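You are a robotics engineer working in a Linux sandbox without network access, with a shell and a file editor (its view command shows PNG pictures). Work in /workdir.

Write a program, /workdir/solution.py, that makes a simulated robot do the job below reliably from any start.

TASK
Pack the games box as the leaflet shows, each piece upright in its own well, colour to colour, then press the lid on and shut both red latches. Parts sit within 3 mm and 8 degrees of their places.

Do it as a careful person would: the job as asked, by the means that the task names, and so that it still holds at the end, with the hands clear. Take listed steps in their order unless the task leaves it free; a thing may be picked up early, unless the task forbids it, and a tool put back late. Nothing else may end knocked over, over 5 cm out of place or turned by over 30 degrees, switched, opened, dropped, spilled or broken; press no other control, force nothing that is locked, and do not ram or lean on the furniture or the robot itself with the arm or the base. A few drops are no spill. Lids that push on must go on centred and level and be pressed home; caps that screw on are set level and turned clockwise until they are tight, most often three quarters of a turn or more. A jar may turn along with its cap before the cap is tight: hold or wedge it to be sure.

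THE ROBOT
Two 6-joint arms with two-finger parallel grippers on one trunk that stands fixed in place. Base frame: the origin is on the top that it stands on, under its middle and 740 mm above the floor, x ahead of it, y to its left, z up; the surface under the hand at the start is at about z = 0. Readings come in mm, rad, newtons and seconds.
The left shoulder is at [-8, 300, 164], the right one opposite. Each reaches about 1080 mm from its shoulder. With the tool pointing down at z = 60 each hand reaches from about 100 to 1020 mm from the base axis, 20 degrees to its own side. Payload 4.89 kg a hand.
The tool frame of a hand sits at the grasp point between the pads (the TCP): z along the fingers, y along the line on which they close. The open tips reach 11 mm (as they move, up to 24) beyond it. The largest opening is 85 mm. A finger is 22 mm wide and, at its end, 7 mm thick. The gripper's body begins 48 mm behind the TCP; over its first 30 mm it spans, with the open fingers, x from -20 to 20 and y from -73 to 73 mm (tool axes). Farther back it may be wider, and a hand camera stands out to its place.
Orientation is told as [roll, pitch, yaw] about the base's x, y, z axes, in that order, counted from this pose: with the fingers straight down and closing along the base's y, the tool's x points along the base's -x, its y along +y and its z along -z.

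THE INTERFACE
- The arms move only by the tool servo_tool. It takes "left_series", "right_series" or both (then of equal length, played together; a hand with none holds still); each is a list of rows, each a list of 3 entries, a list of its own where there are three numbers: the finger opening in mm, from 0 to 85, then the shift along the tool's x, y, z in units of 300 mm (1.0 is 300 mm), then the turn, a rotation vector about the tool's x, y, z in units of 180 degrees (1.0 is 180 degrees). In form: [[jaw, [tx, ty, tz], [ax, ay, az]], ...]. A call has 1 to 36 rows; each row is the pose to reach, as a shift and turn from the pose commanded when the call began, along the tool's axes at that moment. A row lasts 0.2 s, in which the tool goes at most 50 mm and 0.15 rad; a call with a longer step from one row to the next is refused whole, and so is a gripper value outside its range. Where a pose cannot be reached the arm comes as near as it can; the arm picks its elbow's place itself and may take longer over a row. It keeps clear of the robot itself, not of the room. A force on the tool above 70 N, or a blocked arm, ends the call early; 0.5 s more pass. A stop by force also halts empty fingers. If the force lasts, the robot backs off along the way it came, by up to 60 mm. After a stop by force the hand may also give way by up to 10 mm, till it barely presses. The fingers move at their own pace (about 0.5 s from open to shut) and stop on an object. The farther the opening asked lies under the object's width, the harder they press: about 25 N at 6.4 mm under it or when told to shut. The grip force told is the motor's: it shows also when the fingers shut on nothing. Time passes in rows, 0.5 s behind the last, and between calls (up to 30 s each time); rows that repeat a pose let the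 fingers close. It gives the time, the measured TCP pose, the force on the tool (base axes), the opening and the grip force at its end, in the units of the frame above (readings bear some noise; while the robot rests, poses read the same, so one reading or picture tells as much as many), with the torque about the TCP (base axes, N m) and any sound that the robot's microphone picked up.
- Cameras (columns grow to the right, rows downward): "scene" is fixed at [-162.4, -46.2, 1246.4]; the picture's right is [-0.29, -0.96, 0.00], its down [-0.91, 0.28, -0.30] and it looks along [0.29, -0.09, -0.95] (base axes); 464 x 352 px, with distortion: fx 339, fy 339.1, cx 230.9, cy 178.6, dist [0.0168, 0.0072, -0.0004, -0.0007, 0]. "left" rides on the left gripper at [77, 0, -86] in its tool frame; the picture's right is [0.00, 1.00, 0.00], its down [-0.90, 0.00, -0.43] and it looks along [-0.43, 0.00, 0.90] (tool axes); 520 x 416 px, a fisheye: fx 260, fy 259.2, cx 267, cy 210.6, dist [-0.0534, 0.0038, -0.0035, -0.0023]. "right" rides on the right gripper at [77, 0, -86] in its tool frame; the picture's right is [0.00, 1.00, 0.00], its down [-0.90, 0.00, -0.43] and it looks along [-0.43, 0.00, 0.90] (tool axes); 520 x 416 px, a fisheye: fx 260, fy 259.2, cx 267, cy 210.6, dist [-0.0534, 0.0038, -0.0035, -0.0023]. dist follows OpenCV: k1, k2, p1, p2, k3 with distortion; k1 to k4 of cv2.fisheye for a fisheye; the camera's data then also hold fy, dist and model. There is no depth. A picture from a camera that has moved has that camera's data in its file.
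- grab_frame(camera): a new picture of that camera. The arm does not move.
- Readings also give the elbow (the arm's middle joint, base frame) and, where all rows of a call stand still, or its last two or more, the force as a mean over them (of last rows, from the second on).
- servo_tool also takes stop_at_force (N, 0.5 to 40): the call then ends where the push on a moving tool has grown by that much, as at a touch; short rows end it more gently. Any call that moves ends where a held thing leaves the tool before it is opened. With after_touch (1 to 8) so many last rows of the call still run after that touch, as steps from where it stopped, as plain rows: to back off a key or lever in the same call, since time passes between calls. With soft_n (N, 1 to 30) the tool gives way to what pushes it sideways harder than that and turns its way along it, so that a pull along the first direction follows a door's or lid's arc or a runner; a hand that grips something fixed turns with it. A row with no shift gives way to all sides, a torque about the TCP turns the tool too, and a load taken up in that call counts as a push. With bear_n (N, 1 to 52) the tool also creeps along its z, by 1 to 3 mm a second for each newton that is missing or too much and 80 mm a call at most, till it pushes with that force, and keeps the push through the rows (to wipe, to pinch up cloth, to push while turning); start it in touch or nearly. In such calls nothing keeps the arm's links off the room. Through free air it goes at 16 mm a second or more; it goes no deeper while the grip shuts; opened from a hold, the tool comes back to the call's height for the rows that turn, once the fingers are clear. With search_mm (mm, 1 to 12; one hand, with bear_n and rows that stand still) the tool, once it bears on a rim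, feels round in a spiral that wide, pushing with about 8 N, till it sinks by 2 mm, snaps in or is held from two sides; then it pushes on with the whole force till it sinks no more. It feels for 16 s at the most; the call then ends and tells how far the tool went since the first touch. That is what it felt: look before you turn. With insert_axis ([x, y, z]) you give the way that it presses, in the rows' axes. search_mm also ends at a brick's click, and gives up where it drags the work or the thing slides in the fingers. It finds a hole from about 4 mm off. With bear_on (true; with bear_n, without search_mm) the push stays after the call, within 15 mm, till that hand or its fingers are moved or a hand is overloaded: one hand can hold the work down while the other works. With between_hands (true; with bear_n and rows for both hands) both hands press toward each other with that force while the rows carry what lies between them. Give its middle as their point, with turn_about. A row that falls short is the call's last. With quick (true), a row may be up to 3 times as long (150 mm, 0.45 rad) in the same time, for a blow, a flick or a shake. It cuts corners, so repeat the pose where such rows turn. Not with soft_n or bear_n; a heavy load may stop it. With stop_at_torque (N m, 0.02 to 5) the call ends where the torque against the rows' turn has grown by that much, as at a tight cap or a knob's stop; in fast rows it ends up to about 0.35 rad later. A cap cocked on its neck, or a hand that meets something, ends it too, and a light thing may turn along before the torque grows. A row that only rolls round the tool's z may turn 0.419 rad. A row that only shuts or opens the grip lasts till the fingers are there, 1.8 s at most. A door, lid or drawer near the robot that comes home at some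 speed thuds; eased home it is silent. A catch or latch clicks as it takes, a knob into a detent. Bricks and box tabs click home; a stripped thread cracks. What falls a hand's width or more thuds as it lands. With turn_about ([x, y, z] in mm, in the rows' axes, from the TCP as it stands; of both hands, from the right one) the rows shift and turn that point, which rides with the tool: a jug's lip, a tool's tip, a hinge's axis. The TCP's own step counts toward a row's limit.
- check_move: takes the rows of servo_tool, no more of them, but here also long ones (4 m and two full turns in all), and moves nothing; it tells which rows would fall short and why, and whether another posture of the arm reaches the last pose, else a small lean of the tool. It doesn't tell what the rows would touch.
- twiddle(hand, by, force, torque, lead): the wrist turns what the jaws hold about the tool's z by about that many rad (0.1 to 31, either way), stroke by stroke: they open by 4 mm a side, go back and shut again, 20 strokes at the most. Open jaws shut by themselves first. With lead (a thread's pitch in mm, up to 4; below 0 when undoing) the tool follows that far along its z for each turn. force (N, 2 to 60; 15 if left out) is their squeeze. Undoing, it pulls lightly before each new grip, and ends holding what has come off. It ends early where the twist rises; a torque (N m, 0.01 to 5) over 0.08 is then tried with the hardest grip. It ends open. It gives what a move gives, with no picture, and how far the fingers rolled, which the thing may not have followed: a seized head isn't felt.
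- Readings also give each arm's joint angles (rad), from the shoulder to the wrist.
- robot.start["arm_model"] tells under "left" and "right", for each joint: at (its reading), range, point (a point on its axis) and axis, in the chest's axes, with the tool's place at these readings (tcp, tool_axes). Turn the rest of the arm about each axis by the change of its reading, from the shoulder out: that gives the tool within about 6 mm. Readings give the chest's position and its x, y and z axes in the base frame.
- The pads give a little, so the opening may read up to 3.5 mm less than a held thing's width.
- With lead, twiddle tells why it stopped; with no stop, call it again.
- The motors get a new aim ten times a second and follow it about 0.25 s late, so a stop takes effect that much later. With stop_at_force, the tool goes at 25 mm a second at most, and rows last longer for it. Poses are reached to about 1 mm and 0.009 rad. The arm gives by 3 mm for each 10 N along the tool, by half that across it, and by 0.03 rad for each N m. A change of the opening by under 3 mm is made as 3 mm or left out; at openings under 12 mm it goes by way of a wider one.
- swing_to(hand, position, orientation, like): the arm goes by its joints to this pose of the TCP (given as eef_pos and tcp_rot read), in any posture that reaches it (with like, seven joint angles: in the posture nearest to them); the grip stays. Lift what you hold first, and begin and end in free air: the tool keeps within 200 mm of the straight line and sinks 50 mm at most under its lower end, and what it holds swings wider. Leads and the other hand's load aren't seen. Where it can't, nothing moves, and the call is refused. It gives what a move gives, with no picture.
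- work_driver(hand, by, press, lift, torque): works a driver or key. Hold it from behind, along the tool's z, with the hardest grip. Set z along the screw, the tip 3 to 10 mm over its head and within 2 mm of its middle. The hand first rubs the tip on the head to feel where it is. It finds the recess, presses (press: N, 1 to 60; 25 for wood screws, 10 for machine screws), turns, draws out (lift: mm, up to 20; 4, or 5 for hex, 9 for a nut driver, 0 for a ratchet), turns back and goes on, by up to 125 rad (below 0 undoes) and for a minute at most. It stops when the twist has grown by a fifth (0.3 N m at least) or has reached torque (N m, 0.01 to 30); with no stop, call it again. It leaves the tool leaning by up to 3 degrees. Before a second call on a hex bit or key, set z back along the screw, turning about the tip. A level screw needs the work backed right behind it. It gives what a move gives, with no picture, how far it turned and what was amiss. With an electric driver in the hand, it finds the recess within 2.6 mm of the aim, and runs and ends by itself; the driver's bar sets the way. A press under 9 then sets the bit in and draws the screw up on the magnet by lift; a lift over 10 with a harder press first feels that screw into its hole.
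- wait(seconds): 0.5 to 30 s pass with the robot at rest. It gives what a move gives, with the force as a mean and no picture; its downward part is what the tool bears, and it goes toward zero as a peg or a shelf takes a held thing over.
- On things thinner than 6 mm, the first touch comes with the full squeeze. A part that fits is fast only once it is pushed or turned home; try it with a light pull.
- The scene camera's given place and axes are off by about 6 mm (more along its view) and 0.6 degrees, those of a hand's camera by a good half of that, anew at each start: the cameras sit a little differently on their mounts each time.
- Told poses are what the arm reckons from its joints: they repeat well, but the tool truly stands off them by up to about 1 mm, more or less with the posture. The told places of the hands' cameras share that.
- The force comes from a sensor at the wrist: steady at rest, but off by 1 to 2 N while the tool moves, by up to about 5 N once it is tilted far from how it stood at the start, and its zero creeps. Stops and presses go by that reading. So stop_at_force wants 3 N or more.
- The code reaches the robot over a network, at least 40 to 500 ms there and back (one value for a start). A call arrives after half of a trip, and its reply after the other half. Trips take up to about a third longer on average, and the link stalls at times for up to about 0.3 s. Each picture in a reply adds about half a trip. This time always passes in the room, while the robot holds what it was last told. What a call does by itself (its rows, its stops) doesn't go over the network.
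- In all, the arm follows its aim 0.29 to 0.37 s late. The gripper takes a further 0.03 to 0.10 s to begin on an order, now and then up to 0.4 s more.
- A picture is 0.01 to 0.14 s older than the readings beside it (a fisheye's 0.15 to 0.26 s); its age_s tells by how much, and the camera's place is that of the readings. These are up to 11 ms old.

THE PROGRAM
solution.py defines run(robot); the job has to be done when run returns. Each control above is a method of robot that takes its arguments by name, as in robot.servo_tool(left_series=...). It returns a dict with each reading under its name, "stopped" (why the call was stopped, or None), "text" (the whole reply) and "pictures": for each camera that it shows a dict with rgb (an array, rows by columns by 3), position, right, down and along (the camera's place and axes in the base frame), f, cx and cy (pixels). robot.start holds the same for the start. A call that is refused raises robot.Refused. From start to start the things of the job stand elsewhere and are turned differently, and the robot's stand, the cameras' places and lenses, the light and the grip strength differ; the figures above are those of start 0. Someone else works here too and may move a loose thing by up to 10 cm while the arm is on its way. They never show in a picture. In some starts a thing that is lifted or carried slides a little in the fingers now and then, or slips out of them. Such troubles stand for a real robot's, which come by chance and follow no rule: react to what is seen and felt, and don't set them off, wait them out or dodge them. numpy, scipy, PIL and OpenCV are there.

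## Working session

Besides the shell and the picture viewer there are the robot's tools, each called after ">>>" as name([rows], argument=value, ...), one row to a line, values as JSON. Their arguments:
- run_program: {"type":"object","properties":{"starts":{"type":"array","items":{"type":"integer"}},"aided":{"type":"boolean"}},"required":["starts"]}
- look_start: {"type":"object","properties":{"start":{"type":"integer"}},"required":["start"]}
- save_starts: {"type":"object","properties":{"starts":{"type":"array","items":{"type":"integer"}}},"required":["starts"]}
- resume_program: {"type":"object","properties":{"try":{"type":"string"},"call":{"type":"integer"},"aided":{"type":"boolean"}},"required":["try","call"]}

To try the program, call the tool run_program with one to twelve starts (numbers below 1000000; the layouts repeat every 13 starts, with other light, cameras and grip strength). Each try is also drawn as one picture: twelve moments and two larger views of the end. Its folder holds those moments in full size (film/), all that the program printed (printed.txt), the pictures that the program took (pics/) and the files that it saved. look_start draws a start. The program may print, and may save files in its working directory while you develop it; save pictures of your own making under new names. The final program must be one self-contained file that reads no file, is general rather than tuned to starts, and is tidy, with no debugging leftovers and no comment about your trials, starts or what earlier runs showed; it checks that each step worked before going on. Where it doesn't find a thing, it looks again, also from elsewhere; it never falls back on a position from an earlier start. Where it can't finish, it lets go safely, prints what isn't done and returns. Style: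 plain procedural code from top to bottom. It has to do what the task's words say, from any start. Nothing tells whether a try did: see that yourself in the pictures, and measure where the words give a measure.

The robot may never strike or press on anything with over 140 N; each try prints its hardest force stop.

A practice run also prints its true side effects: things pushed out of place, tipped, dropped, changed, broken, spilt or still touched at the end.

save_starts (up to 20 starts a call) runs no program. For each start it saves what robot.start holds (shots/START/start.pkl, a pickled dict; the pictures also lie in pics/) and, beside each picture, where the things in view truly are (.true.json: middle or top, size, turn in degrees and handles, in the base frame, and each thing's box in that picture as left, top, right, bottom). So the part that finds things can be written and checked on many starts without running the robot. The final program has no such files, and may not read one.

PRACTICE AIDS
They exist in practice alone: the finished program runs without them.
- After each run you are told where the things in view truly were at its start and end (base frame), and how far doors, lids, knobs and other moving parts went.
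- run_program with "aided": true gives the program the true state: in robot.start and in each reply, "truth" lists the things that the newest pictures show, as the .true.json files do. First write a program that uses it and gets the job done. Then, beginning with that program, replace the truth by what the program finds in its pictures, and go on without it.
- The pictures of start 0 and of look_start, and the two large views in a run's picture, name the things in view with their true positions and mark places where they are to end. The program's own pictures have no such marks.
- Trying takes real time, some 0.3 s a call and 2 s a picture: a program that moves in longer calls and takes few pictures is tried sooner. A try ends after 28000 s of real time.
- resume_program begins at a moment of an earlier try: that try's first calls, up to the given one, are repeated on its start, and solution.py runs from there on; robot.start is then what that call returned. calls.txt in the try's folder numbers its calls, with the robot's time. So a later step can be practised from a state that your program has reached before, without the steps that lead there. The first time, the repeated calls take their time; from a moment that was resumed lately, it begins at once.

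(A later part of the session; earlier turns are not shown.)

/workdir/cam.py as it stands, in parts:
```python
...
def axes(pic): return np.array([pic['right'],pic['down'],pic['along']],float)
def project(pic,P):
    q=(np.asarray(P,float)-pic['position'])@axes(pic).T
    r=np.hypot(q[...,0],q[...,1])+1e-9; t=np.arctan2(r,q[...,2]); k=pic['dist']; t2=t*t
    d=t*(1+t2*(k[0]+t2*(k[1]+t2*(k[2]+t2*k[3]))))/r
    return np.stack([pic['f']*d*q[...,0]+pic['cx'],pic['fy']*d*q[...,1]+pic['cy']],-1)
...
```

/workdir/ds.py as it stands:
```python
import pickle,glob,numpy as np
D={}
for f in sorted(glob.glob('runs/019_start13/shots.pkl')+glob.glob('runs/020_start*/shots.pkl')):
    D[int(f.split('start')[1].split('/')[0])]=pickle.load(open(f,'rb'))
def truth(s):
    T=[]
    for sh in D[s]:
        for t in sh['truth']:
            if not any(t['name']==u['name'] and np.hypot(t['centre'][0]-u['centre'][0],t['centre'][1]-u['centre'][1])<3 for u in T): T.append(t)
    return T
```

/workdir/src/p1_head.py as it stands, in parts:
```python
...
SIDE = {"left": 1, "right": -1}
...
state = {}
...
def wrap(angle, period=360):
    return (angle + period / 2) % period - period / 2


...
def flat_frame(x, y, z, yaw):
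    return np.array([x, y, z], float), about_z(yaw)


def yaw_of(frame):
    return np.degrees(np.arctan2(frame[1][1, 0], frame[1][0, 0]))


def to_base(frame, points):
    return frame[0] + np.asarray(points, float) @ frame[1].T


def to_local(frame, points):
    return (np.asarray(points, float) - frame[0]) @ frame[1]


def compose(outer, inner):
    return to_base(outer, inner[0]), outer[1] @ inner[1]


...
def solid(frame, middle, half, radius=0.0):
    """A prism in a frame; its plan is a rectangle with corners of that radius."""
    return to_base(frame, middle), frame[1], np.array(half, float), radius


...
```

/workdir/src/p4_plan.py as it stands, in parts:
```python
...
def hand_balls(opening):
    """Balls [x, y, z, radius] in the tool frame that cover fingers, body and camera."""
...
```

View /workdir/v/b.png

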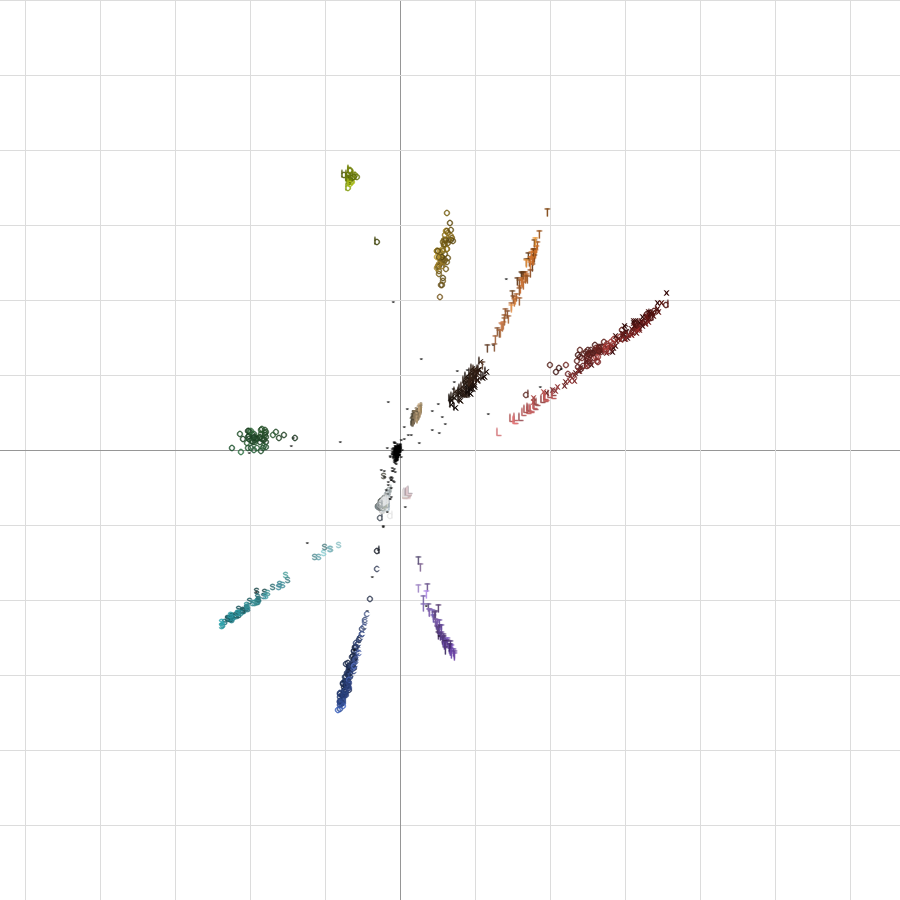

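```bash
cd /workdir && cat > src/p2_things.py <<'EOF'

# ---------------------------------------------------------------- the things

# Colours as two tints relative to the table top, with the least and the most brightness.
COLOURS = {
    "table": (0, 0, 0, 9), "wood": (0.06, 0.12, 0.25, 9), "brown": (0.23, 0.22, 0, 0.55),
    "white": (-0.05, -0.17, 0.45, 9), "pink": (0.025, -0.14, 0.5, 9), "red": (0.7, 0.35, 0.15, 9),
    "orange": (0.42, 0.6, 0.4, 9), "yellow": (0.15, 0.65, 0.3, 9), "lime": (-0.17, 0.91, 0.2, 9),
    "green": (-0.48, 0.04, 0.12, 9), "teal": (-0.54, -0.54, 0.2, 9), "blue": (-0.18, -0.78, 0.12, 9),
    "purple": (0.15, -0.63, 0.2, 9),
}
TINTS = np.array([[1, -1, 0], [1, 1, -2]]) / np.sqrt([[2], [6]])

# The pieces in the leaflet's order: kind, colour and the place of the well in the insert.
PIECES = {
    "first die": ("die", "white", (-82, 0)), "second die": ("die", "white", (82, 0)),
    "purple tub": ("tub", "purple", (45, 0)), "orange tub": ("tub", "orange", (-45, 0)),
    "blue pawn": ("pawn", "blue", (66, -47)), "green pawn": ("pawn", "green", (22, -47)),
    "yellow pawn": ("pawn", "yellow", (-22, -47)), "red pawn": ("pawn", "red", (-66, -47)),
    "shaker": ("shaker", "brown", (66, 44)), "timer": ("timer", "teal", (-70, 45)),
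    "cards": ("cards", "blue", (-4, 45)),
}
# Half length, half width, height and corner radius; the origin is the middle of the foot.
SIZES = {
    "die": (11, 11, 22, 2), "tub": (13.5, 13.5, 34, 13.5), "pawn": (10, 10, 41, 10),
    "shaker": (17, 17, 40, 17), "timer": (12, 12, 42, 12), "cards": (31, 8, 42, 1),
    "insert": (104.5, 70, 14, 22), "box": (130, 92, 58, 35), "lid": (134, 96, 19, 35),
    "ball": (60, 60, 72, 60),
}
WELLS = {"die": (11.7, 11.7, 0), "tub": (13.6, 13.6, 13.6), "pawn": (10.5, 10.5, 10.5),
         "shaker": (17.7, 17.7, 17.7), "timer": (12.7, 12.7, 12.7), "cards": (31.8, 8.8, 0)}
RINGS = {"tub": 18, "pawn": 14.9}
BOX_FLOOR, WELL_DEPTH, LID_SEAT, HINGE_X, HINGE_Z, LATCH_HALF_WIDTH = 4, 10, 45.5, 137, 38, 44
LEAFLET_HALF_WIDTH, LEAFLET_LENGTH, LEAFLET_SLOPE = 210, 297, 63


def kind_of(name):
    return PIECES[name][0] if name in PIECES else name


def rounded(half_x, half_y, radius, *heights):
    """Points round a rectangle with rounded corners, at each of the heights."""
    angles = np.radians(np.concatenate([np.linspace(0, 90, 10) + 90 * k for k in range(4)]))
    corners = np.repeat([[1, 1], [-1, 1], [-1, -1], [1, -1]], 10, axis=0)
    plan = corners * [half_x - radius, half_y - radius] + radius * np.c_[np.cos(angles), np.sin(angles)]
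    return np.vstack([np.c_[plan, np.full(len(plan), z)] for z in heights])


def disc(radius, *heights):
    return rounded(radius, radius, radius, *heights)


def sphere(radius, height):
    return np.vstack([disc(radius * np.cos(a), height + radius * np.sin(a)) for a in np.linspace(-1.4, 1.4, 11)])


def latch_points(section, side):
    return np.array([[side * (HINGE_X + u), y, HINGE_Z + v] for u, v in section
                     for y in (-LATCH_HALF_WIDTH, LATCH_HALF_WIDTH)], float)


def parts_of(name):
    """The look of a thing, as convex parts: (points, colour, colour around it)."""
    kind = kind_of(name)
    if name in PIECES:
        shapes = {"die": [rounded(11, 11, 2, 2, 20), ], "cards": [rounded(31, 8, 0, 0, 42)],
                  "tub": [disc(13.5, 27, 34), disc(12.5, 9, 24)], "shaker": [disc(17, 0, 40)],
                  "timer": [disc(12, 34, 42), disc(12, 0, 4)],
                  "pawn": [disc(10, 0, 12), disc(5.5, 12, 30), sphere(7, 34)]}
        return [(points, PIECES[name][1], "table") for points in shapes[kind]]
    if kind == "insert":
        parts = [(rounded(104.5, 70, 22, 0, 14), "wood", None)]
        for piece, colour, (x, y) in PIECES.values():
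            if piece in RINGS:
                parts.append((disc(RINGS[piece], 14) + [x, y, 0], colour, "wood"))
            parts.append((rounded(*WELLS[piece], 14) + [x, y, 0], "shade", "wood"))
        return parts
    if kind == "box":
        section = [(-2, 2), (-2, -2), (21, -13), (30, 1)]
        return [(rounded(130, 92, 35, 40), "white", None)] + [(latch_points(section, s), "red", "table") for s in (-1, 1)]
    if kind == "lid":
        return [(rounded(134, 96, 35, 10, 19), "pink", "table"), (rounded(57, 13, 0, 15, 19), "red", "pink")]
    if kind == "leaflet":
        rise = np.array([np.cos(np.radians(LEAFLET_SLOPE)), 0, np.sin(np.radians(LEAFLET_SLOPE))])
        return [(np.array([up * rise + [0, s * LEAFLET_HALF_WIDTH, 0] for up in (0, 60) for s in (-1, 1)]), "white", "table")]
    return [(sphere(33, 38), "lime", "table")]


def balls_of(name):
    """Balls [x, y, z, radius] in a thing's frame that line its sides."""
    half_x, half_y, height, corner = SIZES[kind_of(name)]
    radius = min(half_x, half_y, height / 2)
    levels = np.linspace(radius, height - radius, int(np.ceil(height / radius)) - 1)
    ring = rounded(half_x - radius, half_y - radius, max(corner - radius, 0), 0)
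    ring = np.vstack([ring, ring[:1]])
    along = np.append(0, np.cumsum(np.linalg.norm(np.diff(ring, axis=0), axis=1)))
    stations = np.linspace(0, along[-1], int(along[-1] / max(radius, 14)) + 1, endpoint=False)
    plan = np.c_[np.interp(stations, along, ring[:, 0]), np.interp(stations, along, ring[:, 1])]
    return np.array([[x, y, z, radius + (corner < radius) * 2] for x, y in plan for z in levels])


def solids_of(name, frame):
    """What the hand has to keep clear of."""
    if name == "leaflet":
        sheet = compose(frame, (np.zeros(3), Rotation.from_euler("y", 90 - LEAFLET_SLOPE, degrees=True).as_matrix()))
        return [solid(sheet, [60, 0, LEAFLET_LENGTH / 2], [60, LEAFLET_HALF_WIDTH, LEAFLET_LENGTH / 2])]
    half_x, half_y, height, corner = SIZES[kind_of(name)]
    if name == "box":
        return [part for s in (-1, 1) for part in (
            solid(frame, [0, s * (half_y - 5), height - 9], [half_x, 5, 9]),
            solid(frame, [s * (half_x - 5), 0, height - 9], [5, half_y, 9]),
            solid(frame, [0, s * (half_y - 9), 20], [half_x - 8, 4, 20]),
            solid(frame, [s * (half_x - 10), 0, 20], [5, half_y - 8, 20]),
            solid(frame, [s * (HINGE_X + 12), 0, HINGE_Z - 5], [19, LATCH_HALF_WIDTH, 9]))]
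    body = solid(frame, [0, 0, height / 2], [half_x, half_y, height / 2], corner)
    return [body, solid(frame, [0, 0, 26], [15, 6, 12])] if name == "insert" else [body]
EOF
cat > src/p3_see.py <<'EOF'

# ---------------------------------------------------------------- pictures

def pixels(view, points, mount=None):
    """Where points show in a hand camera's fisheye picture."""
    mount = state["mount"][view["hand"]] if mount is None else mount
    q = ((points - view["position"]) @ view["axes"].T - mount[:3]) @ Rotation.from_rotvec(mount[3:]).as_matrix()
    off = np.hypot(q[..., 0], q[..., 1]) + 1e-9
    angle = np.minimum(np.arctan2(off, q[..., 2]), 1.3)
    bent = angle * np.polyval([*view["dist"][3::-1], 1], angle ** 2) / off
    return np.stack([view["f"] * bent * q[..., 0] + view["cx"], view["fy"] * bent * q[..., 1] + view["cy"]], -1)


def eye_of(view):
    return view["position"] + state["mount"][view["hand"]][:3] @ view["axes"]


def flattened(view, points, level):
    """Where the lines of sight to the points meet the level plane at that height."""
    eye = eye_of(view)
    return eye[:2] + (points[..., :2] - eye[:2]) * (eye[2] - level) / np.maximum(eye[2] - points[..., 2:], 5)


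def in_picture(view, places, margin=0):
    rows, columns = view["rgb"].shape[:2]
    u, v = places[..., 0], places[..., 1]
    return ((np.minimum(u, columns - 1 - u) > margin) & (np.minimum(v, rows - 1 - v) > margin)
            & (np.hypot(u - view["cx"], v - view["cy"]) < view["f"] - margin))


def colours_at(view, places):
    """Colours at these places of the picture; the table top gives 1, 1, 1."""
    places = places.astype(np.float32)
    colours = cv2.remap(view["rgb"], places[..., 0], places[..., 1], cv2.INTER_CUBIC)
    return colours * in_picture(view, places)[..., None] / state["table"][view["hand"]]


def table_colour(views):
    """The colour of the table top in one camera's wide views."""
    ground = np.mgrid[0:450:6, -350:350:6, 0:1].reshape(3, -1).T.astype(float)
    samples = []
    for view in views:
        u, v = pixels(view, ground[unhidden(view, ground)]).astype(int).T
        samples.append(view["rgb"][v, u] + 1)
    samples = np.vstack(samples)
    brightness = samples.mean(1, keepdims=True)
    return np.median(samples / brightness, axis=0) * np.median(brightness)


def unhidden(view, points, skip=()):
    """Which points lie in the picture and not behind the hand or a piece."""
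    eye = eye_of(view)
    balls = np.vstack([balls for name, balls in view["balls"].items() if name not in skip])
    rays = points - eye
    lengths = np.linalg.norm(rays, axis=1, keepdims=True)
    ahead = (rays / lengths) @ (balls[:, :3] - eye).T
    aside = np.sqrt(np.maximum(((balls[:, :3] - eye) ** 2).sum(1) - ahead ** 2, 0))
    behind = (aside < balls[:, 3] + 0.008 * ahead) & (ahead > 0) & (ahead < lengths + 0.5 * balls[:, 3])
    return ~behind.any(1) & in_picture(view, pixels(view, points), 5)


def likeness(colours, colour):
    """From 0 to 1, how well each of the colours fits a named one."""
    *tint, darkest, brightest = COLOURS[colour]
    brightness = colours.mean(-1)
    strength = np.hypot(*tint)
    origin = np.array([-0.03, -0.08]) if strength > 0.3 else np.zeros(2)
    seen, wanted = colours @ TINTS.T / (brightness[..., None] + 0.08) - origin, tint - origin
    along = seen @ wanted / (wanted @ wanted)
    across = np.abs(seen @ [wanted[1], -wanted[0]]) / np.linalg.norm(wanted)
    fits = [(along - 0.3) / 0.3, 2 - across / (0.03 + 0.05 * min(strength / 0.5, 1)), (2.6 - along) / 0.6,
            (brightness - darkest) / 0.1, (brightest - brightness) / 0.1]
    return np.clip(np.min(fits, axis=0), 0, 1).astype(np.float32)


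def overhead(view, middle, level, cells, cell):
    """The picture redrawn as a square map of the level plane at that height."""
    offsets = np.arange(-cells, cells + 1) * cell
    grid = np.stack(np.broadcast_arrays(middle[0] + offsets, middle[1] + offsets[:, None], level), -1)
    return cv2.GaussianBlur(colours_at(view, pixels(view, grid)), (0, 0), 0.7)


def match(view, name, frames, reach, cell):
    """Slide a thing's coloured shape over the picture, from each of the frames by up to reach.

    A shape scores for its colour inside it and loses for that colour just outside it.
    Returns the best score and its frame.
    """
    parts = [part for part in parts_of(name) if part[1] in COLOURS]
    level = to_base(frames[0], parts[-1][0].mean(0))[2]
    middle = frames[0][0][:2]
    shapes = [[flattened(view, to_base(frame, part[0]), level) - middle for part in parts] for frame in frames]
    band = max(int(round(5 / cell)), 2)
    half = int(min(max(np.abs(flat).max() for shape in shapes for flat in shape), 300) / cell) + band + 1
    slack = int(reach / cell)
    colours = overhead(view, middle, level, half + slack, cell)
    maps = {colour: likeness(colours, colour) for _, colour, _ in parts}
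    numbers = {colour: number for number, colour in enumerate(maps, 1)}
    best = (-1, frames[0])
    for frame, shape in zip(frames, shapes):
        canvas = np.zeros((2 * half + 1, 2 * half + 1), np.uint8)
        for flat, (_, colour, _) in zip(shape, parts):
            corners = cv2.convexHull(np.round((flat / cell + half) * 16).astype(np.int32))
            cv2.fillConvexPoly(canvas, corners, numbers[colour], shift=4)
        total = 0
        for colour, number in numbers.items():
            inside = (canvas == number).astype(np.float32)
            around = cv2.dilate(inside, np.ones((2 * band + 1, 2 * band + 1))) - inside
            kernel = inside / max(inside.sum(), 1) - around / max(around.sum(), 1)
            total = total + cv2.matchTemplate(maps[colour], kernel, cv2.TM_CCORR) / len(maps)
        _, score, _, place = cv2.minMaxLoc(total)
        if score > best[0]:
            best = (score, (frame[0] + np.append((np.array(place) - slack) * cell, 0), frame[1]))
    return best


def outline(view, name, frame):
    """Points on a thing's visible outlines: in its frame, their normals in the picture, and contrasts."""
    parts = [part for part in parts_of(name) if part[2]]
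    spacing = 2.5 * eye_of(view)[2] / view["f"]
    hulls, found = [], []
    for points, _, _ in parts:
        flat = flattened(view, to_base(frame, points), 0)
        order = cv2.convexHull(flat.astype(np.float32), returnPoints=False)[:, 0]
        order = np.append(order, order[0])
        hulls.append((points[order], flat[order]))
    for k, ((corners, flat), (_, colour, around)) in enumerate(zip(hulls, parts)):
        along = np.append(0, np.cumsum(np.linalg.norm(np.diff(flat, axis=0), axis=1) + 1e-6))
        stations = np.arange(spacing / 2, along[-1], spacing)
        points, before, after = (np.stack([np.interp(stations + step, along, c) for c in corners.T], 1)
                                 for step in (0, -0.3 * spacing, 0.3 * spacing))
        keep = np.ones(len(points), bool)
        seen = flattened(view, to_base(frame, points), 0)
        for j, (_, other) in enumerate(hulls):
            if j != k and parts[j][1] == colour != "shade":
                keep &= [cv2.pointPolygonTest(other.astype(np.float32), tuple(p), True) < -spacing / 2 for p in seen]
        tangents = pixels(view, to_base(frame, after)) - pixels(view, to_base(frame, before))
        normals = tangents[:, ::-1] * [-1, 1] / (np.linalg.norm(tangents, axis=1, keepdims=True) + 1e-9)
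        if colour in ("shade", "brown"):
            contrast = -np.ones(3)
        else:
            step = np.subtract(COLOURS[colour][:2], COLOURS[around][:2])
            contrast = step @ TINTS / np.linalg.norm(step) / min(np.linalg.norm(step), 0.4)
        found.append(np.hstack([points, normals, np.tile(contrast, (len(points), 1))])[keep])
    found = np.vstack(found)
    found = found[unhidden(view, to_base(frame, found[:, :3]), [name])]
    return found[:, :3], found[:, 3:5], found[:, 5:]


def find_edges(view, name, frame, reach):
    """Look across a thing's outlines for their edges: points, normals, places found, weights."""
    points, normals, contrasts = outline(view, name, frame)
    if not len(points):
        return points, normals, normals, np.zeros(0)
    starts = pixels(view, to_base(frame, points))
    steps = np.arange(-reach - 1, reach + 1.01, 0.25)
    colours = colours_at(view, starts[:, None] + steps[:, None] * normals[:, None])
    signal = (colours * contrasts[:, None]).sum(2) / (colours.mean(2).max(1, keepdims=True) + 0.08)
    fall = -4 * gaussian_filter1d(signal, 3, axis=1, order=1, mode="nearest")
    peak = (fall * np.exp(-0.3 * (steps / reach) ** 2))[:, 4:-4].argmax(1) + 4
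    before, top, after = (fall[np.arange(len(peak)), peak + k] for k in (-1, 0, 1))
    offsets = steps[peak] + 0.25 * np.clip((after - before) / np.maximum(4 * top - 2 * before - 2 * after, 1e-6), -1, 1)
    weights = np.clip((top - 0.06) / 0.14, 0, 1) * (top >= 0.98 * np.maximum(before, after))
    return points, normals, starts + offsets[:, None] * normals, weights


def edge_misses(view, frame, edges, mount=None):
    points, normals, places, _ = edges
    return ((pixels(view, to_base(frame, points), mount) - places) * normals).sum(1)


def nudged(frame, change, axes=np.eye(3)):
    """A frame shifted along, and turned in degrees about, these axes."""
    return frame[0] + axes @ change[:3], Rotation.from_rotvec(axes @ change[3:], degrees=True).as_matrix() @ frame[1]


def fit(view, name, frame, leeway=(20, 20, 0, 0, 0, 20), axes=np.eye(3), reaches=(5, 3, 2)):
    """Pull a thing's outlines onto the picture's edges, moving it within the leeway.

    Returns the frame, the share of the outlines that lies on edges, and the edges.
    """
    leeway, change = np.array(leeway, float), np.zeros(6)
    for reach in reaches:
        edges = find_edges(view, name, nudged(frame, change * leeway, axes), reach)
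        if edges[3].sum() < 5:
            return frame, 0.0, edges
        change = least_squares(
            lambda c: np.append(edges[3] * edge_misses(view, nudged(frame, c * leeway, axes), edges), 0.5 * c),
            change, loss="cauchy", f_scale=reach / 4, max_nfev=12).x
    frame = nudged(frame, change * leeway, axes)
    return frame, np.mean((np.abs(edge_misses(view, frame, edges)) < 0.8) & (edges[3] > 0.2)), edges
EOF
cat > vt.py <<'EOF'
import pickle,time,sys
exec(open('src/p1_head.py').read()+open('src/p2_things.py').read()+open('src/p3_see.py').read()+open('src/p4_plan.py').read())
from cam import sheet
np.set_printoptions(suppress=True,precision=2,linewidth=200)
def mkview(sh):
    pic=sh['pic']; b=hand_balls(sh['width']); b[:,:3]=to_base((sh['p'],sh['R']),b[:,:3])
    return dict(pic,rgb=pic['rgb'].astype(np.float32),axes=np.array([pic['right'],pic['down'],pic['along']]),hand=sh['hand'],balls={'hand':b},tag=sh['tag'],truth=sh['truth'],tool=(sh['p'],sh['R']))
def load(S):
    state.update(mount={h:np.zeros(6) for h in SIDE},table={})
    V=[mkview(s) for s in S]
    for h in SIDE:
        vs=[v for v in V if v['hand']==h and v['tag']=='survey'] or [v for v in V if v['hand']==h]
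        if vs: state['table'][h]=table_colour(vs)
    return V
def draw(view,name,frame,sc=3,edges=None,pad=14,im=None):
    if edges is None: edges=find_edges(view,name,frame,2)
    u=pixels(view,to_base(frame,edges[0]))
    big=cv2.resize(np.clip(view['rgb']*1.3,0,255).astype(np.uint8),None,fx=sc,fy=sc,interpolation=cv2.INTER_CUBIC)
    m=edge_misses(view,frame,edges)
    for p,w,e,pl in zip(u,edges[3],m,edges[2]):
        c=(0,255,0) if (w>.2 and abs(e)<.8) else ((255,255,0) if w>.2 else (255,0,255))
        cv2.circle(big,tuple(np.round(((p+.5)*sc-.5)*16).astype(int)),12 if sc>2 else 8,c,-1,cv2.LINE_AA,4)
    if not len(u): return big
    a=np.maximum((u.min(0)-pad)*sc,0).astype(int); b=((u.max(0)+pad)*sc).astype(int)
    return big[a[1]:b[1],a[0]:b[0]]
EOF
cat > t2.py <<'EOF'
from vt import *
from ds import D,truth
TN={'insert':'wooden insert','box':'games box','lid':'games box lid','leaflet':'games box leaflet','ball':'tennis ball'}
for s in D:
    V=load(D[s]); T=truth(s); t0=time.time(); out=[]
    for name,yaws in (('insert',range(0,360,6)),('box',range(0,180,6)),('lid',range(0,180,6)),('ball',[0])):
        t=[t for t in T if t['name']==TN[name]]
        R=[]
        for v in V[:6]:
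            e=eye_of(v); sc,f=match(v,name,[flat_frame(e[0],e[1],0,y) for y in yaws],340,4)
            err=np.hypot(*(f[0][:2]-t[0]['centre'][:2])) if t else -1
            R.append('%.2f%s'%(sc,'' if err<15 and (name=='ball' or abs(wrap(yaw_of(f)-t[0]['yaw'],360 if name=='insert' else 180))<8) else 'X'))
        out.append(name[:3]+' '+' '.join(R))
    print(s,' | '.join(out),round(time.time()-t0,1))
EOF
python t2.py
```

```text
13 ins 0.27 0.25 0.10X 0.15X 0.27 0.26 | box 0.50 0.56 0.56 0.60 0.61 0.27X | lid 0.38X 0.38X 0.83 0.62 0.44X 0.38X | bal 0.69 0.01X 0.00X 0.00X 0.00X 0.75 3.3
14 ins 0.14X 0.31 0.16X 0.17X 0.20 0.26 | box 0.54 0.45 0.45 0.54 0.50 0.32X | lid 0.37X 0.40X 0.80 0.63 0.38X 0.21X | bal 0.76 0.66 0.00X 0.00X 0.00X 0.82 3.1
15 ins 0.15X 0.33 0.16X 0.15X 0.26 0.27 | box 0.42 0.49 0.59 0.72 0.67 0.26X | lid 0.35X 0.22X 0.89 0.68 0.46X 0.25X | bal 0.30X 0.73 0.00X 0.00X 0.00X 0.88 3.1
16 ins 0.16X 0.14X 0.09X 0.15X 0.15X 0.34 | box 0.51 0.58 0.53 0.70 0.68 0.51 | lid 0.37X 0.46X 0.86 0.59 0.86 0.36X | bal 0.44X 0.15X 0.00X 0.00X 0.00X 0.85 3.3
17 ins 0.16X 0.30 0.09X 0.14X 0.29 0.28 | box 0.48 0.57 0.59 0.67 0.67 0.27X | lid 0.35X 0.36X 0.81 0.67 0.44X 0.19X | bal 0.73 0.74 0.00X 0.01X 0.00X 0.84 3.3
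18 ins 0.15X 0.31 0.14X 0.17X 0.22 0.26 | box 0.43 0.48 0.54 0.66 0.62 0.25X | lid 0.34X 0.24X 0.87 0.62 0.46X 0.28X | bal 0.20X 0.76 0.00X 0.01X 0.00X 0.85 4.1
19 ins 0.14X 0.31 0.14X 0.13X 0.30 0.32 | box 0.47 0.56 0.63 0.63 0.63 0.28X | lid 0.46X 0.42X 0.83 0.70 0.60 0.09X | bal 0.66 0.73 0.00X 0.00X 0.00X 0.84 4.8
20 ins 0.31 0.30 0.13X 0.27 0.27 0.28 | box 0.31 0.54X 0.68 0.57 0.55 0.25X | lid 0.42X 0.42X 0.78 0.66 0.43X 0.09X | bal 0.80 0.80 0.00X 0.00X 0.00X 0.82 4.0
21 ins 0.31 0.17 0.13X 0.14X 0.27 0.30 | box 0.59 0.64 0.60 0.52 0.61 0.58 | lid 0.45X 0.44X 0.81 0.63 0.78 0.42X | bal 0.67 0.66 0.00X 0.00X 0.01X 0.76 3.7
22 ins 0.29 0.33 0.12X 0.17X 0.25 0.26 | box 0.44 0.52 0.54 0.67 0.63 0.28X | lid 0.36X 0.26X 0.86 0.71 0.46X 0.21X | bal 0.72 0.66 0.00X 0.00X 0.00X 0.82 3.5
24 ins 0.32 0.30 0.10X 0.28 0.26 0.26 | box 0.52 0.57 0.54 0.63 0.60 0.25X | lid 0.35X 0.35X 0.85 0.52 0.82 0.15X | bal 0.70 0.70 0.00X 0.01X 0.00X 0.79 3.4
25 ins 0.32 0.29 0.10X 0.26 0.27 0.25 | box 0.45 0.53 0.55 0.59 0.58 0.28X | lid 0.36X 0.37X 0.81 0.71 0.46X 0.17X | bal 0.59 0.80 0.00X 0.00X 0.01X 0.86 3.5
```

```bash
cd /workdir && python - <<'EOF'
s=open('src/p3_see.py').read()
s=s.replace("""        total = 0
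""","""        total = 1
""").replace("""            total = total + cv2.matchTemplate(maps[colour], kernel, cv2.TM_CCORR) / len(maps)
""","""            total = total * np.maximum(cv2.matchTemplate(maps[colour], kernel, cv2.TM_CCORR), 0.02) ** (1 / len(maps))
""")
s+='''

def mount_from(views, frame):
    """The camera's offset on its mount that makes several views of the insert agree.

    Returns the offset, the insert's frame, and the share of the edges that then fit.
    """
    edges = []
    for view in views:
        turns = [nudged(frame, np.array([0, 0, 0, 0, 0, turn])) for turn in range(-6, 7, 2)]
        edges.append(fit(view, "insert", match(view, "insert", turns, 30, 2)[1], (20, 20, 8, 2, 2, 20))[2])

    def insert_at(c):
        return nudged(frame, np.array([c[6], c[7], 0, 0, 0, c[8]]))

    def misses(c):
        return np.concatenate([e[3] * edge_misses(view, insert_at(c), e, c[:6]) for view, e in zip(views, edges)])

    c = np.zeros(9)
    for scale in (5, 0.4):
        c = least_squares(lambda c: np.r_[misses(c), c[:3] / 20, c[3:6] * 20], c, loss="cauchy", f_scale=scale, x_scale="jac").x
    good = (np.abs(misses(c)) < 0.6) & (np.concatenate([e[3] for e in edges]) > 0.2)
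    return c[:6], insert_at(c), min(part.mean() for part in np.split(good, np.cumsum([len(e[3]) for e in edges])[:-1]))
'''
open('src/p3_see.py','w').write(s)
EOF
cat > t3.py <<'EOF'
from vt import *
from ds import D,truth
M={};ims=[]
for s in D:
    V=load(D[s]); T=truth(s); t0=time.time()
    t=[t for t in T if t['name']=='wooden insert'][0]
    v=V[5]; e=eye_of(v); sc,f=match(v,'insert',[flat_frame(e[0],e[1],0,y) for y in range(0,360,6)],340,4)
    m,f,q=mount_from(V[6:9],f); state['mount']['right']=m; M[s]=m
    o=[]
    for v in V[6:9]+[V[5]]:
        g,q1,e=fit(v,'insert',f); o.append('%s %.2f'%(np.r_[g[0][:2]-f[0][:2],wrap(yaw_of(g)-yaw_of(f))],q1))
    if s in (13,18): ims+=[draw(v,'insert',f,sc=2) for v in V[6:9]]
    print(s,m[:3],np.degrees(m[3:]),f[0][:2]-t['centre'][:2],round(wrap(yaw_of(f)-t['yaw']),2),round(q,2),'|',*o,round(time.time()-t0,1))
pickle.dump(M,open('mounts.pkl','wb')); sheet(ims,3,'v/a.png')
EOF
python t3.py
```

```text
13 [21.03  3.72  7.77] [-0.05 -7.46 16.25] [0.31 0.28] -17.5 0.91 | [ 0.   -0.04  0.02] 1.00 [0.04 0.02 0.05] 0.93 [-0.02  0.03 -0.06] 0.99 [  0.3  -13.63   0.7 ] 0.80 2.5
14 [ 0.32 -2.49  5.14] [0.16 0.24 0.2 ] [ 0.4  -0.69] -0.39 0.86 | [-0.05 -0.04 -0.05] 0.95 [ 0.04 -0.02  0.03] 0.97 [-0.02  0.04  0.01] 0.95 [ 0.38 -0.83  0.14] 0.77 1.9
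15 [43.28 11.05  0.54] [ -0.03 -13.15  27.59] [-0.4   0.69] -30.52 0.95 | [ 0.03 -0.02 -0.01] 0.99 [-0.02  0.03  0.  ] 0.97 [-0.02 -0.02  0.  ] 0.99 [ 1.49 -2.6  -0.47] 0.09 2.2
16 [ 2.74  2.09 -7.5 ] [-0.03 -0.6   1.  ] [-0.56  0.65] -1.27 0.95 | [-0.02 -0.05  0.  ] 1.00 [0.05 0.01 0.  ] 0.98 [-0.04  0.04 -0.02] 0.98 [-0.74 -3.95  0.07] 0.87 1.9
17 [ 1.53  0.78 -2.94] [-0.18  0.44 -0.21] [ 0.48 -0.14] -0.04 0.97 | [ 0.02 -0.01  0.01] 1.00 [-0.01  0.01  0.01] 0.98 [-0.01 -0.01 -0.02] 0.99 [-1.13  1.09  0.01] 0.90 2.0
18 [-13.88   3.83  -1.38] [ -0.27   5.05 -10.4 ] [ 0.39 -0.05] 11.87 0.95 | [0.07 0.03 0.02] 0.99 [-0.06  0.07 -0.02] 0.97 [-0.02 -0.11 -0.01] 0.99 [-2.86 -2.68  6.6 ] 0.08 2.4
19 [-13.74  -0.87  -1.25] [-0.11  3.94 -8.63] [-0.07 -0.89] 8.93 0.93 | [-0.03  0.   -0.02] 0.99 [ 0.02 -0.03  0.05] 1.00 [ 0.    0.03 -0.04] 0.98 [-7.35 -3.13  2.13] 0.07 2.3
20 [-1.63 -0.9   2.81] [-0.28  0.24 -0.09] [ 1.29 -0.82] 0.33 0.94 | [ 0.04 -0.02  0.  ] 0.99 [-0.01  0.04 -0.03] 0.99 [-0.04 -0.02  0.02] 0.99 [ 0.03 -0.28  0.04] 0.87 2.0
21 [-29.44   4.71   5.56] [ -0.1   10.25 -21.1 ] [ 0.59 -0.6 ] 24.31 0.88 | [-0.01 -0.04  0.02] 0.97 [ 0.03 -0.01  0.02] 0.94 [-0.01  0.02 -0.03] 0.98 [-5.99 -2.49  1.91] 0.06 2.1
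22 [10.77  1.1  -0.07] [-0.31 -2.34  5.83] [-0.77  1.28] -6.42 0.93 | [ 0.01  0.03 -0.02] 0.99 [-0.05 -0.03 -0.01] 0.99 [ 0.03 -0.02  0.03] 0.97 [ 6.23 -9.78  0.02] 0.27 2.1
24 [ 0.41 -2.14  2.23] [-0.29  0.06  0.1 ] [1.2  0.23] 0.24 0.87 | [ 0.05 -0.1  -0.01] 0.99 [0.06 0.13 0.02] 0.97 [-0.1   0.    0.02] 0.97 [-0.58  0.08  0.16] 0.79 1.9
25 [3.22 1.14 2.26] [-0.41 -0.29  0.37] [ 0.75 -0.77] 0.3 0.93 | [0.   0.05 0.03] 1.00 [-0.03 -0.04  0.01] 0.97 [ 0.03 -0.02 -0.04] 0.99 [ 0.83 -0.77  0.1 ] 0.89 1.9
```

View /workdir/v/a.png

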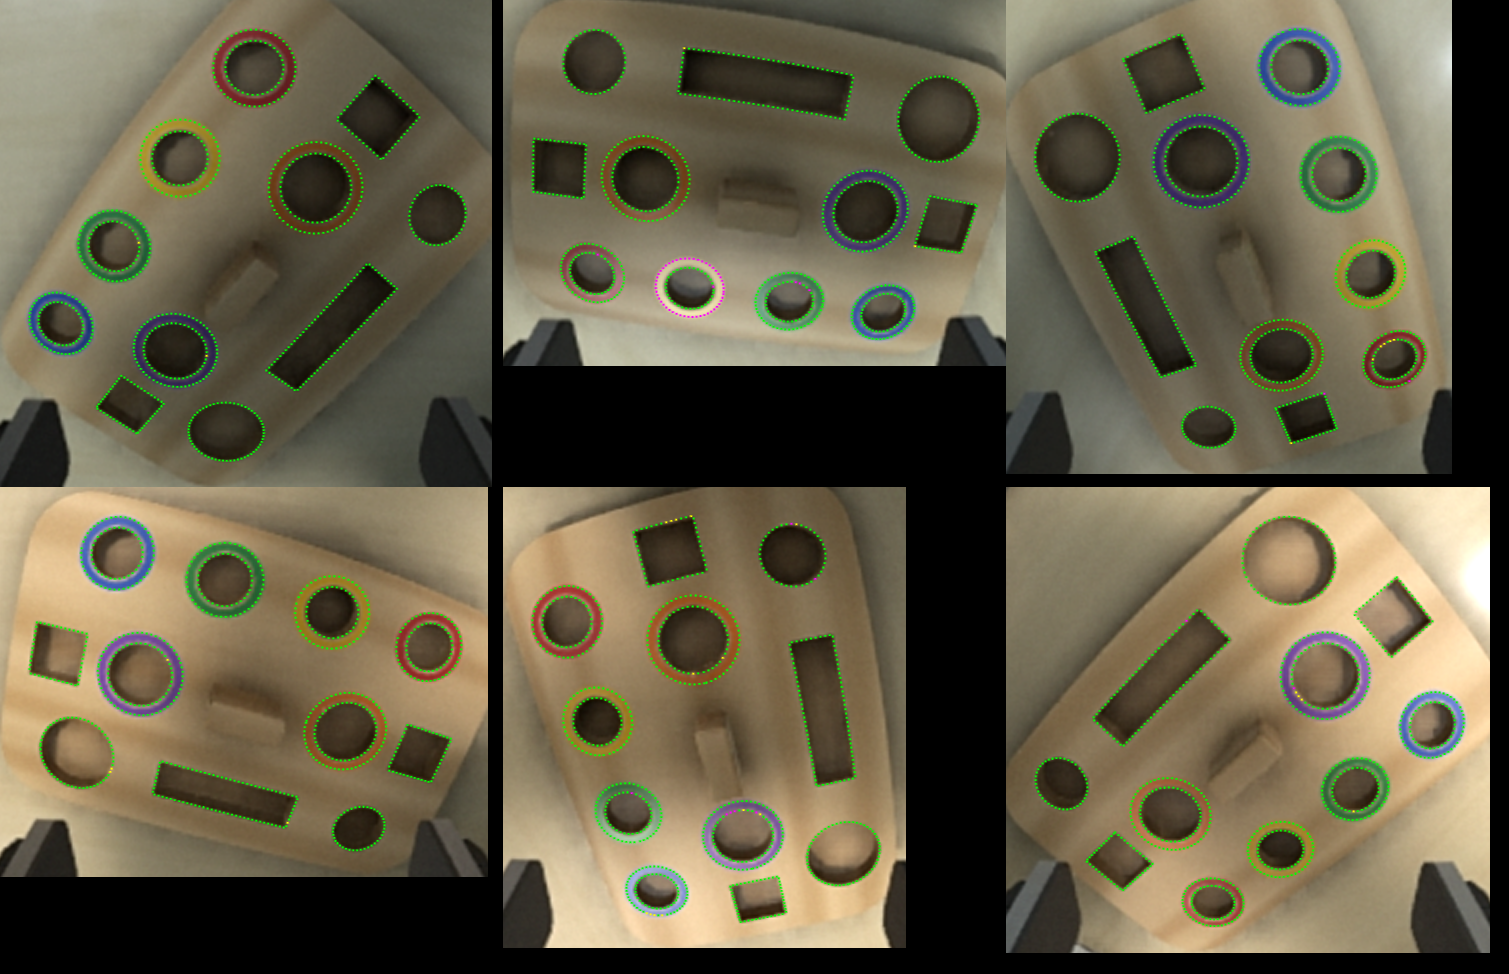

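```bash
cd /workdir && sed -i 's|c\[:3\] / 20, c\[3:6\] \* 20\]|c[:3] / 10, c[3:6] * 60]|' src/p3_see.py && sed -i 's/mount_from(V\[6:9\],f)/mount_from(V[5:9],f)/' t3.py && python t3.py
```

```text
13 [-1.99  0.11  6.48] [-0.23  0.39 -0.21] [0.33 0.24] 0.73 0.76 | [-0.01 -0.05  0.02] 1.00 [ 0.1  -0.01  0.02] 0.92 [-0.03  0.07 -0.06] 0.99 [-0.24 -0.05  0.06] 0.93 2.5
14 [-0.07 -2.46  5.15] [ 0.17  0.37 -0.06] [ 0.4  -0.69] -0.1 0.63 | [-0.05 -0.04 -0.05] 0.95 [ 0.04 -0.02  0.03] 0.97 [-0.02  0.04  0.01] 0.95 [-0.03 -0.08  0.11] 0.77 2.3
15 [ 3.21 -0.36 -5.02] [0.02 0.03 0.02] [-0.44  0.46] 0.03 0.66 | [ 0.1  -0.02 -0.  ] 0.99 [-0.04  0.08 -0.01] 0.97 [-0.06 -0.05  0.01] 0.99 [-0.09 -0.05  0.05] 0.83 2.4
16 [ 0.49  2.27 -7.51] [ 0.03  0.1  -0.43] [-0.54  0.66] 0.32 0.69 | [-0.02 -0.05  0.01] 1.00 [ 0.06  0.02 -0.  ] 0.98 [-0.05  0.04 -0.01] 0.99 [ 0.07 -0.05 -0.03] 0.89 2.3
17 [ 2.02  0.5  -2.92] [-0.26  0.27  0.27] [ 0.48 -0.15] -0.56 0.71 | [ 0.02 -0.01  0.01] 1.00 [ 0.    0.01 -0.  ] 0.98 [-0.02  0.   -0.02] 0.99 [-0.1  -0.05  0.03] 0.90 2.4
18 [ 0.87  2.52 -1.89] [-0.32  0.17 -0.48] [ 0.49 -0.06] 0.83 0.63 | [0.07 0.18 0.  ] 1.00 [-0.15 -0.05 -0.03] 0.96 [ 0.1  -0.16 -0.01] 0.99 [-0.15 -0.13  0.19] 0.77 2.5
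19 [-0.89 -2.28 -1.74] [-0.18 -0.08 -0.2 ] [-0.2 -0.8] -0.41 0.66 | [-0.05 -0.06 -0.  ] 0.99 [ 0.1  -0.03  0.05] 1.00 [-0.04  0.1  -0.04] 0.98 [-0.13 -0.06 -0.14] 0.84 2.4
20 [-1.82 -0.96  2.81] [-0.3   0.3  -0.17] [ 1.28 -0.82] 0.42 0.73 | [ 0.04 -0.02 -0.  ] 0.99 [-0.01  0.04 -0.03] 0.99 [-0.04 -0.02  0.02] 0.98 [-0.04 -0.04  0.04] 0.87 2.3
21 [ 1.52 -0.36  3.07] [-0.09  0.05  0.33] [ 0.58 -0.62] 0.58 0.65 | [-0.1  -0.03  0.03] 0.97 [ 0.07 -0.14  0.02] 0.94 [ 0.03  0.1  -0.01] 0.97 [-0.07 -0.02 -0.03] 0.81 2.4
22 [ 2.92  0.44 -0.39] [-0.29  0.22  0.42] [-0.9   1.24] -0.43 0.73 | [ 0.05  0.05 -0.02] 0.99 [-0.08 -0.01 -0.01] 0.99 [ 0.02 -0.06  0.02] 0.97 [-0.09 -0.04  0.06] 0.84 2.5
24 [ 0.69 -2.27  2.24] [-0.33 -0.04  0.37] [1.2  0.23] -0.04 0.65 | [ 0.05 -0.1  -0.01] 1.00 [0.06 0.13 0.01] 0.97 [-0.1   0.    0.01] 0.96 [-0.02 -0.12  0.17] 0.80 2.4
25 [2.54 1.11 2.25] [-0.41 -0.06 -0.08] [ 0.76 -0.76] 0.79 0.75 | [0.   0.05 0.03] 1.00 [-0.03 -0.04  0.01] 0.97 [ 0.04 -0.02 -0.04] 0.99 [ 0.02 -0.05  0.06] 0.88 2.5
```

```bash
cd /workdir && cat > t4.py <<'EOF'
from vt import *
from ds import D,truth
M=pickle.load(open('mounts.pkl','rb')); ims=[]
for s in D:
    V=load(D[s]); T=truth(s); state['mount']['right']=M[s]
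    t=[t for t in T if t['name']=='games box'][0]; f=flat_frame(*t['centre'][:2],0,t['yaw']); o=[]
    for v in (V[9],V[3],V[4]):
        g,q,e=fit(v,'box',f); o.append('%s %.2f'%(np.r_[to_local(f,g[0])[:2],wrap(yaw_of(g)-yaw_of(f))],q))
        if s in (13,17) and v is V[9]: ims.append(draw(v,'box',g,sc=2,pad=70))
    t=[t for t in T if t['name']=='games box lid'][0]; f=flat_frame(*t['centre'][:2],0,t['yaw'])
    for v in (V[10],V[11]):
        g,q,e=fit(v,'lid',f,(20,20,8,0,0,20),reaches=(10,5,3,2)); o.append('%s %.2f'%(np.r_[to_local(f,g[0]),wrap(yaw_of(g)-yaw_of(f))],q))
        if s==13: ims.append(draw(v,'lid',g,sc=2))
    print(s,*o)
sheet(ims,2,'v/a.png')
EOF
python t4.py
```

```text
13 [-0.05 -0.93  1.  ] 0.46 [ 1.63 -0.31  0.95] 0.75 [-1.93  0.54  1.  ] 0.70 [ 1.15 -4.35 -3.79 -0.76] 0.78 [ 4.28  1.44 -3.62 -0.83] 0.79
14 [ 0.6  -0.07  0.08] 0.50 [-0.21  0.42  0.04] 0.75 [ 0.57  0.16 -0.04] 0.69 [ 1.83 -0.74  8.12  0.04] 0.78 [ 2.92  1.22  8.4  -0.12] 0.80
15 [-0.86  0.01 -0.3 ] 0.50 [-0.52 -0.3  -0.38] 0.74 [-1.17 -0.04 -0.3 ] 0.69 [-0.38 -1.91 -3.34 -0.4 ] 0.78 [ 0.97 -1.13 -3.6  -0.48] 0.71
16 [-0.84 -0.48 -0.04] 0.43 [-1.12 -0.12 -0.04] 0.71 [-0.83 -0.67  0.04] 0.75 [ 3.75 -3.56 -4.2   0.03] 0.79 [ 5.24  1.99 -3.76 -0.01] 0.74
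17 [-0.24  0.22 -0.14] 0.49 [ 0.38  0.14 -0.27] 0.62 [-0.15  0.44 -0.1 ] 0.74 [ 0.66  2.85 -4.44  0.36] 0.80 [-2.12  2.22 -4.45  0.21] 0.80
18 [ 1.89  0.27 -0.  ] 0.50 [-0.4   0.48 -0.13] 0.77 [ 2.57 -0.03  0.01] 0.58 [ 2.96  0.42  0.6  -0.55] 0.78 [ 2.65  4.01  1.22 -0.72] 0.80
19 [-0.77  0.55  0.38] 0.47 [-1.26  0.92  0.37] 0.70 [0.02 1.36 0.39] 0.69 [ 7.02  0.5  -4.3  -0.04] 0.78 [-0.87  7.79 -3.88 -0.14] 0.69
20 [-0.96 -0.24  0.51] 0.49 [-0.65 -0.74  0.49] 0.69 [-0.13  1.31  0.43] 0.72 [  1.38   3.5  -12.05   0.59] 0.78 [ -3.21   3.   -12.04   0.52] 0.75
21 [ 0.43 -0.8   0.28] 0.49 [ 0.81 -1.    0.15] 0.68 [ 0.54 -1.51  0.29] 0.70 [-0.6   0.48 -3.86 -0.81] 0.78 [ 0.05 -0.04 -3.71 -0.83] 0.72
22 [-0.75 -1.39  0.31] 0.49 [-0.27 -1.53  0.58] 0.72 [-1.23 -2.12  0.25] 0.70 [ 1.48 -4.05 -2.2  -0.03] 0.78 [ 4.09  0.44 -2.19 -0.06] 0.70
24 [-1.41  1.45  0.14] 0.48 [-1.73  1.29 -0.05] 0.70 [-1.22  0.89  0.01] 0.71 [ 1.    4.23 -1.67 -0.01] 0.80 [-4.62  1.37 -1.83 -0.05] 0.79
25 [0.76 0.63 0.31] 0.49 [0.26 0.94 0.17] 0.58 [1.44 0.16 0.35] 0.70 [ 2.03 -2.97 -4.58 -0.03] 0.78 [ 3.97  3.6  -4.76 -0.13] 0.72
```

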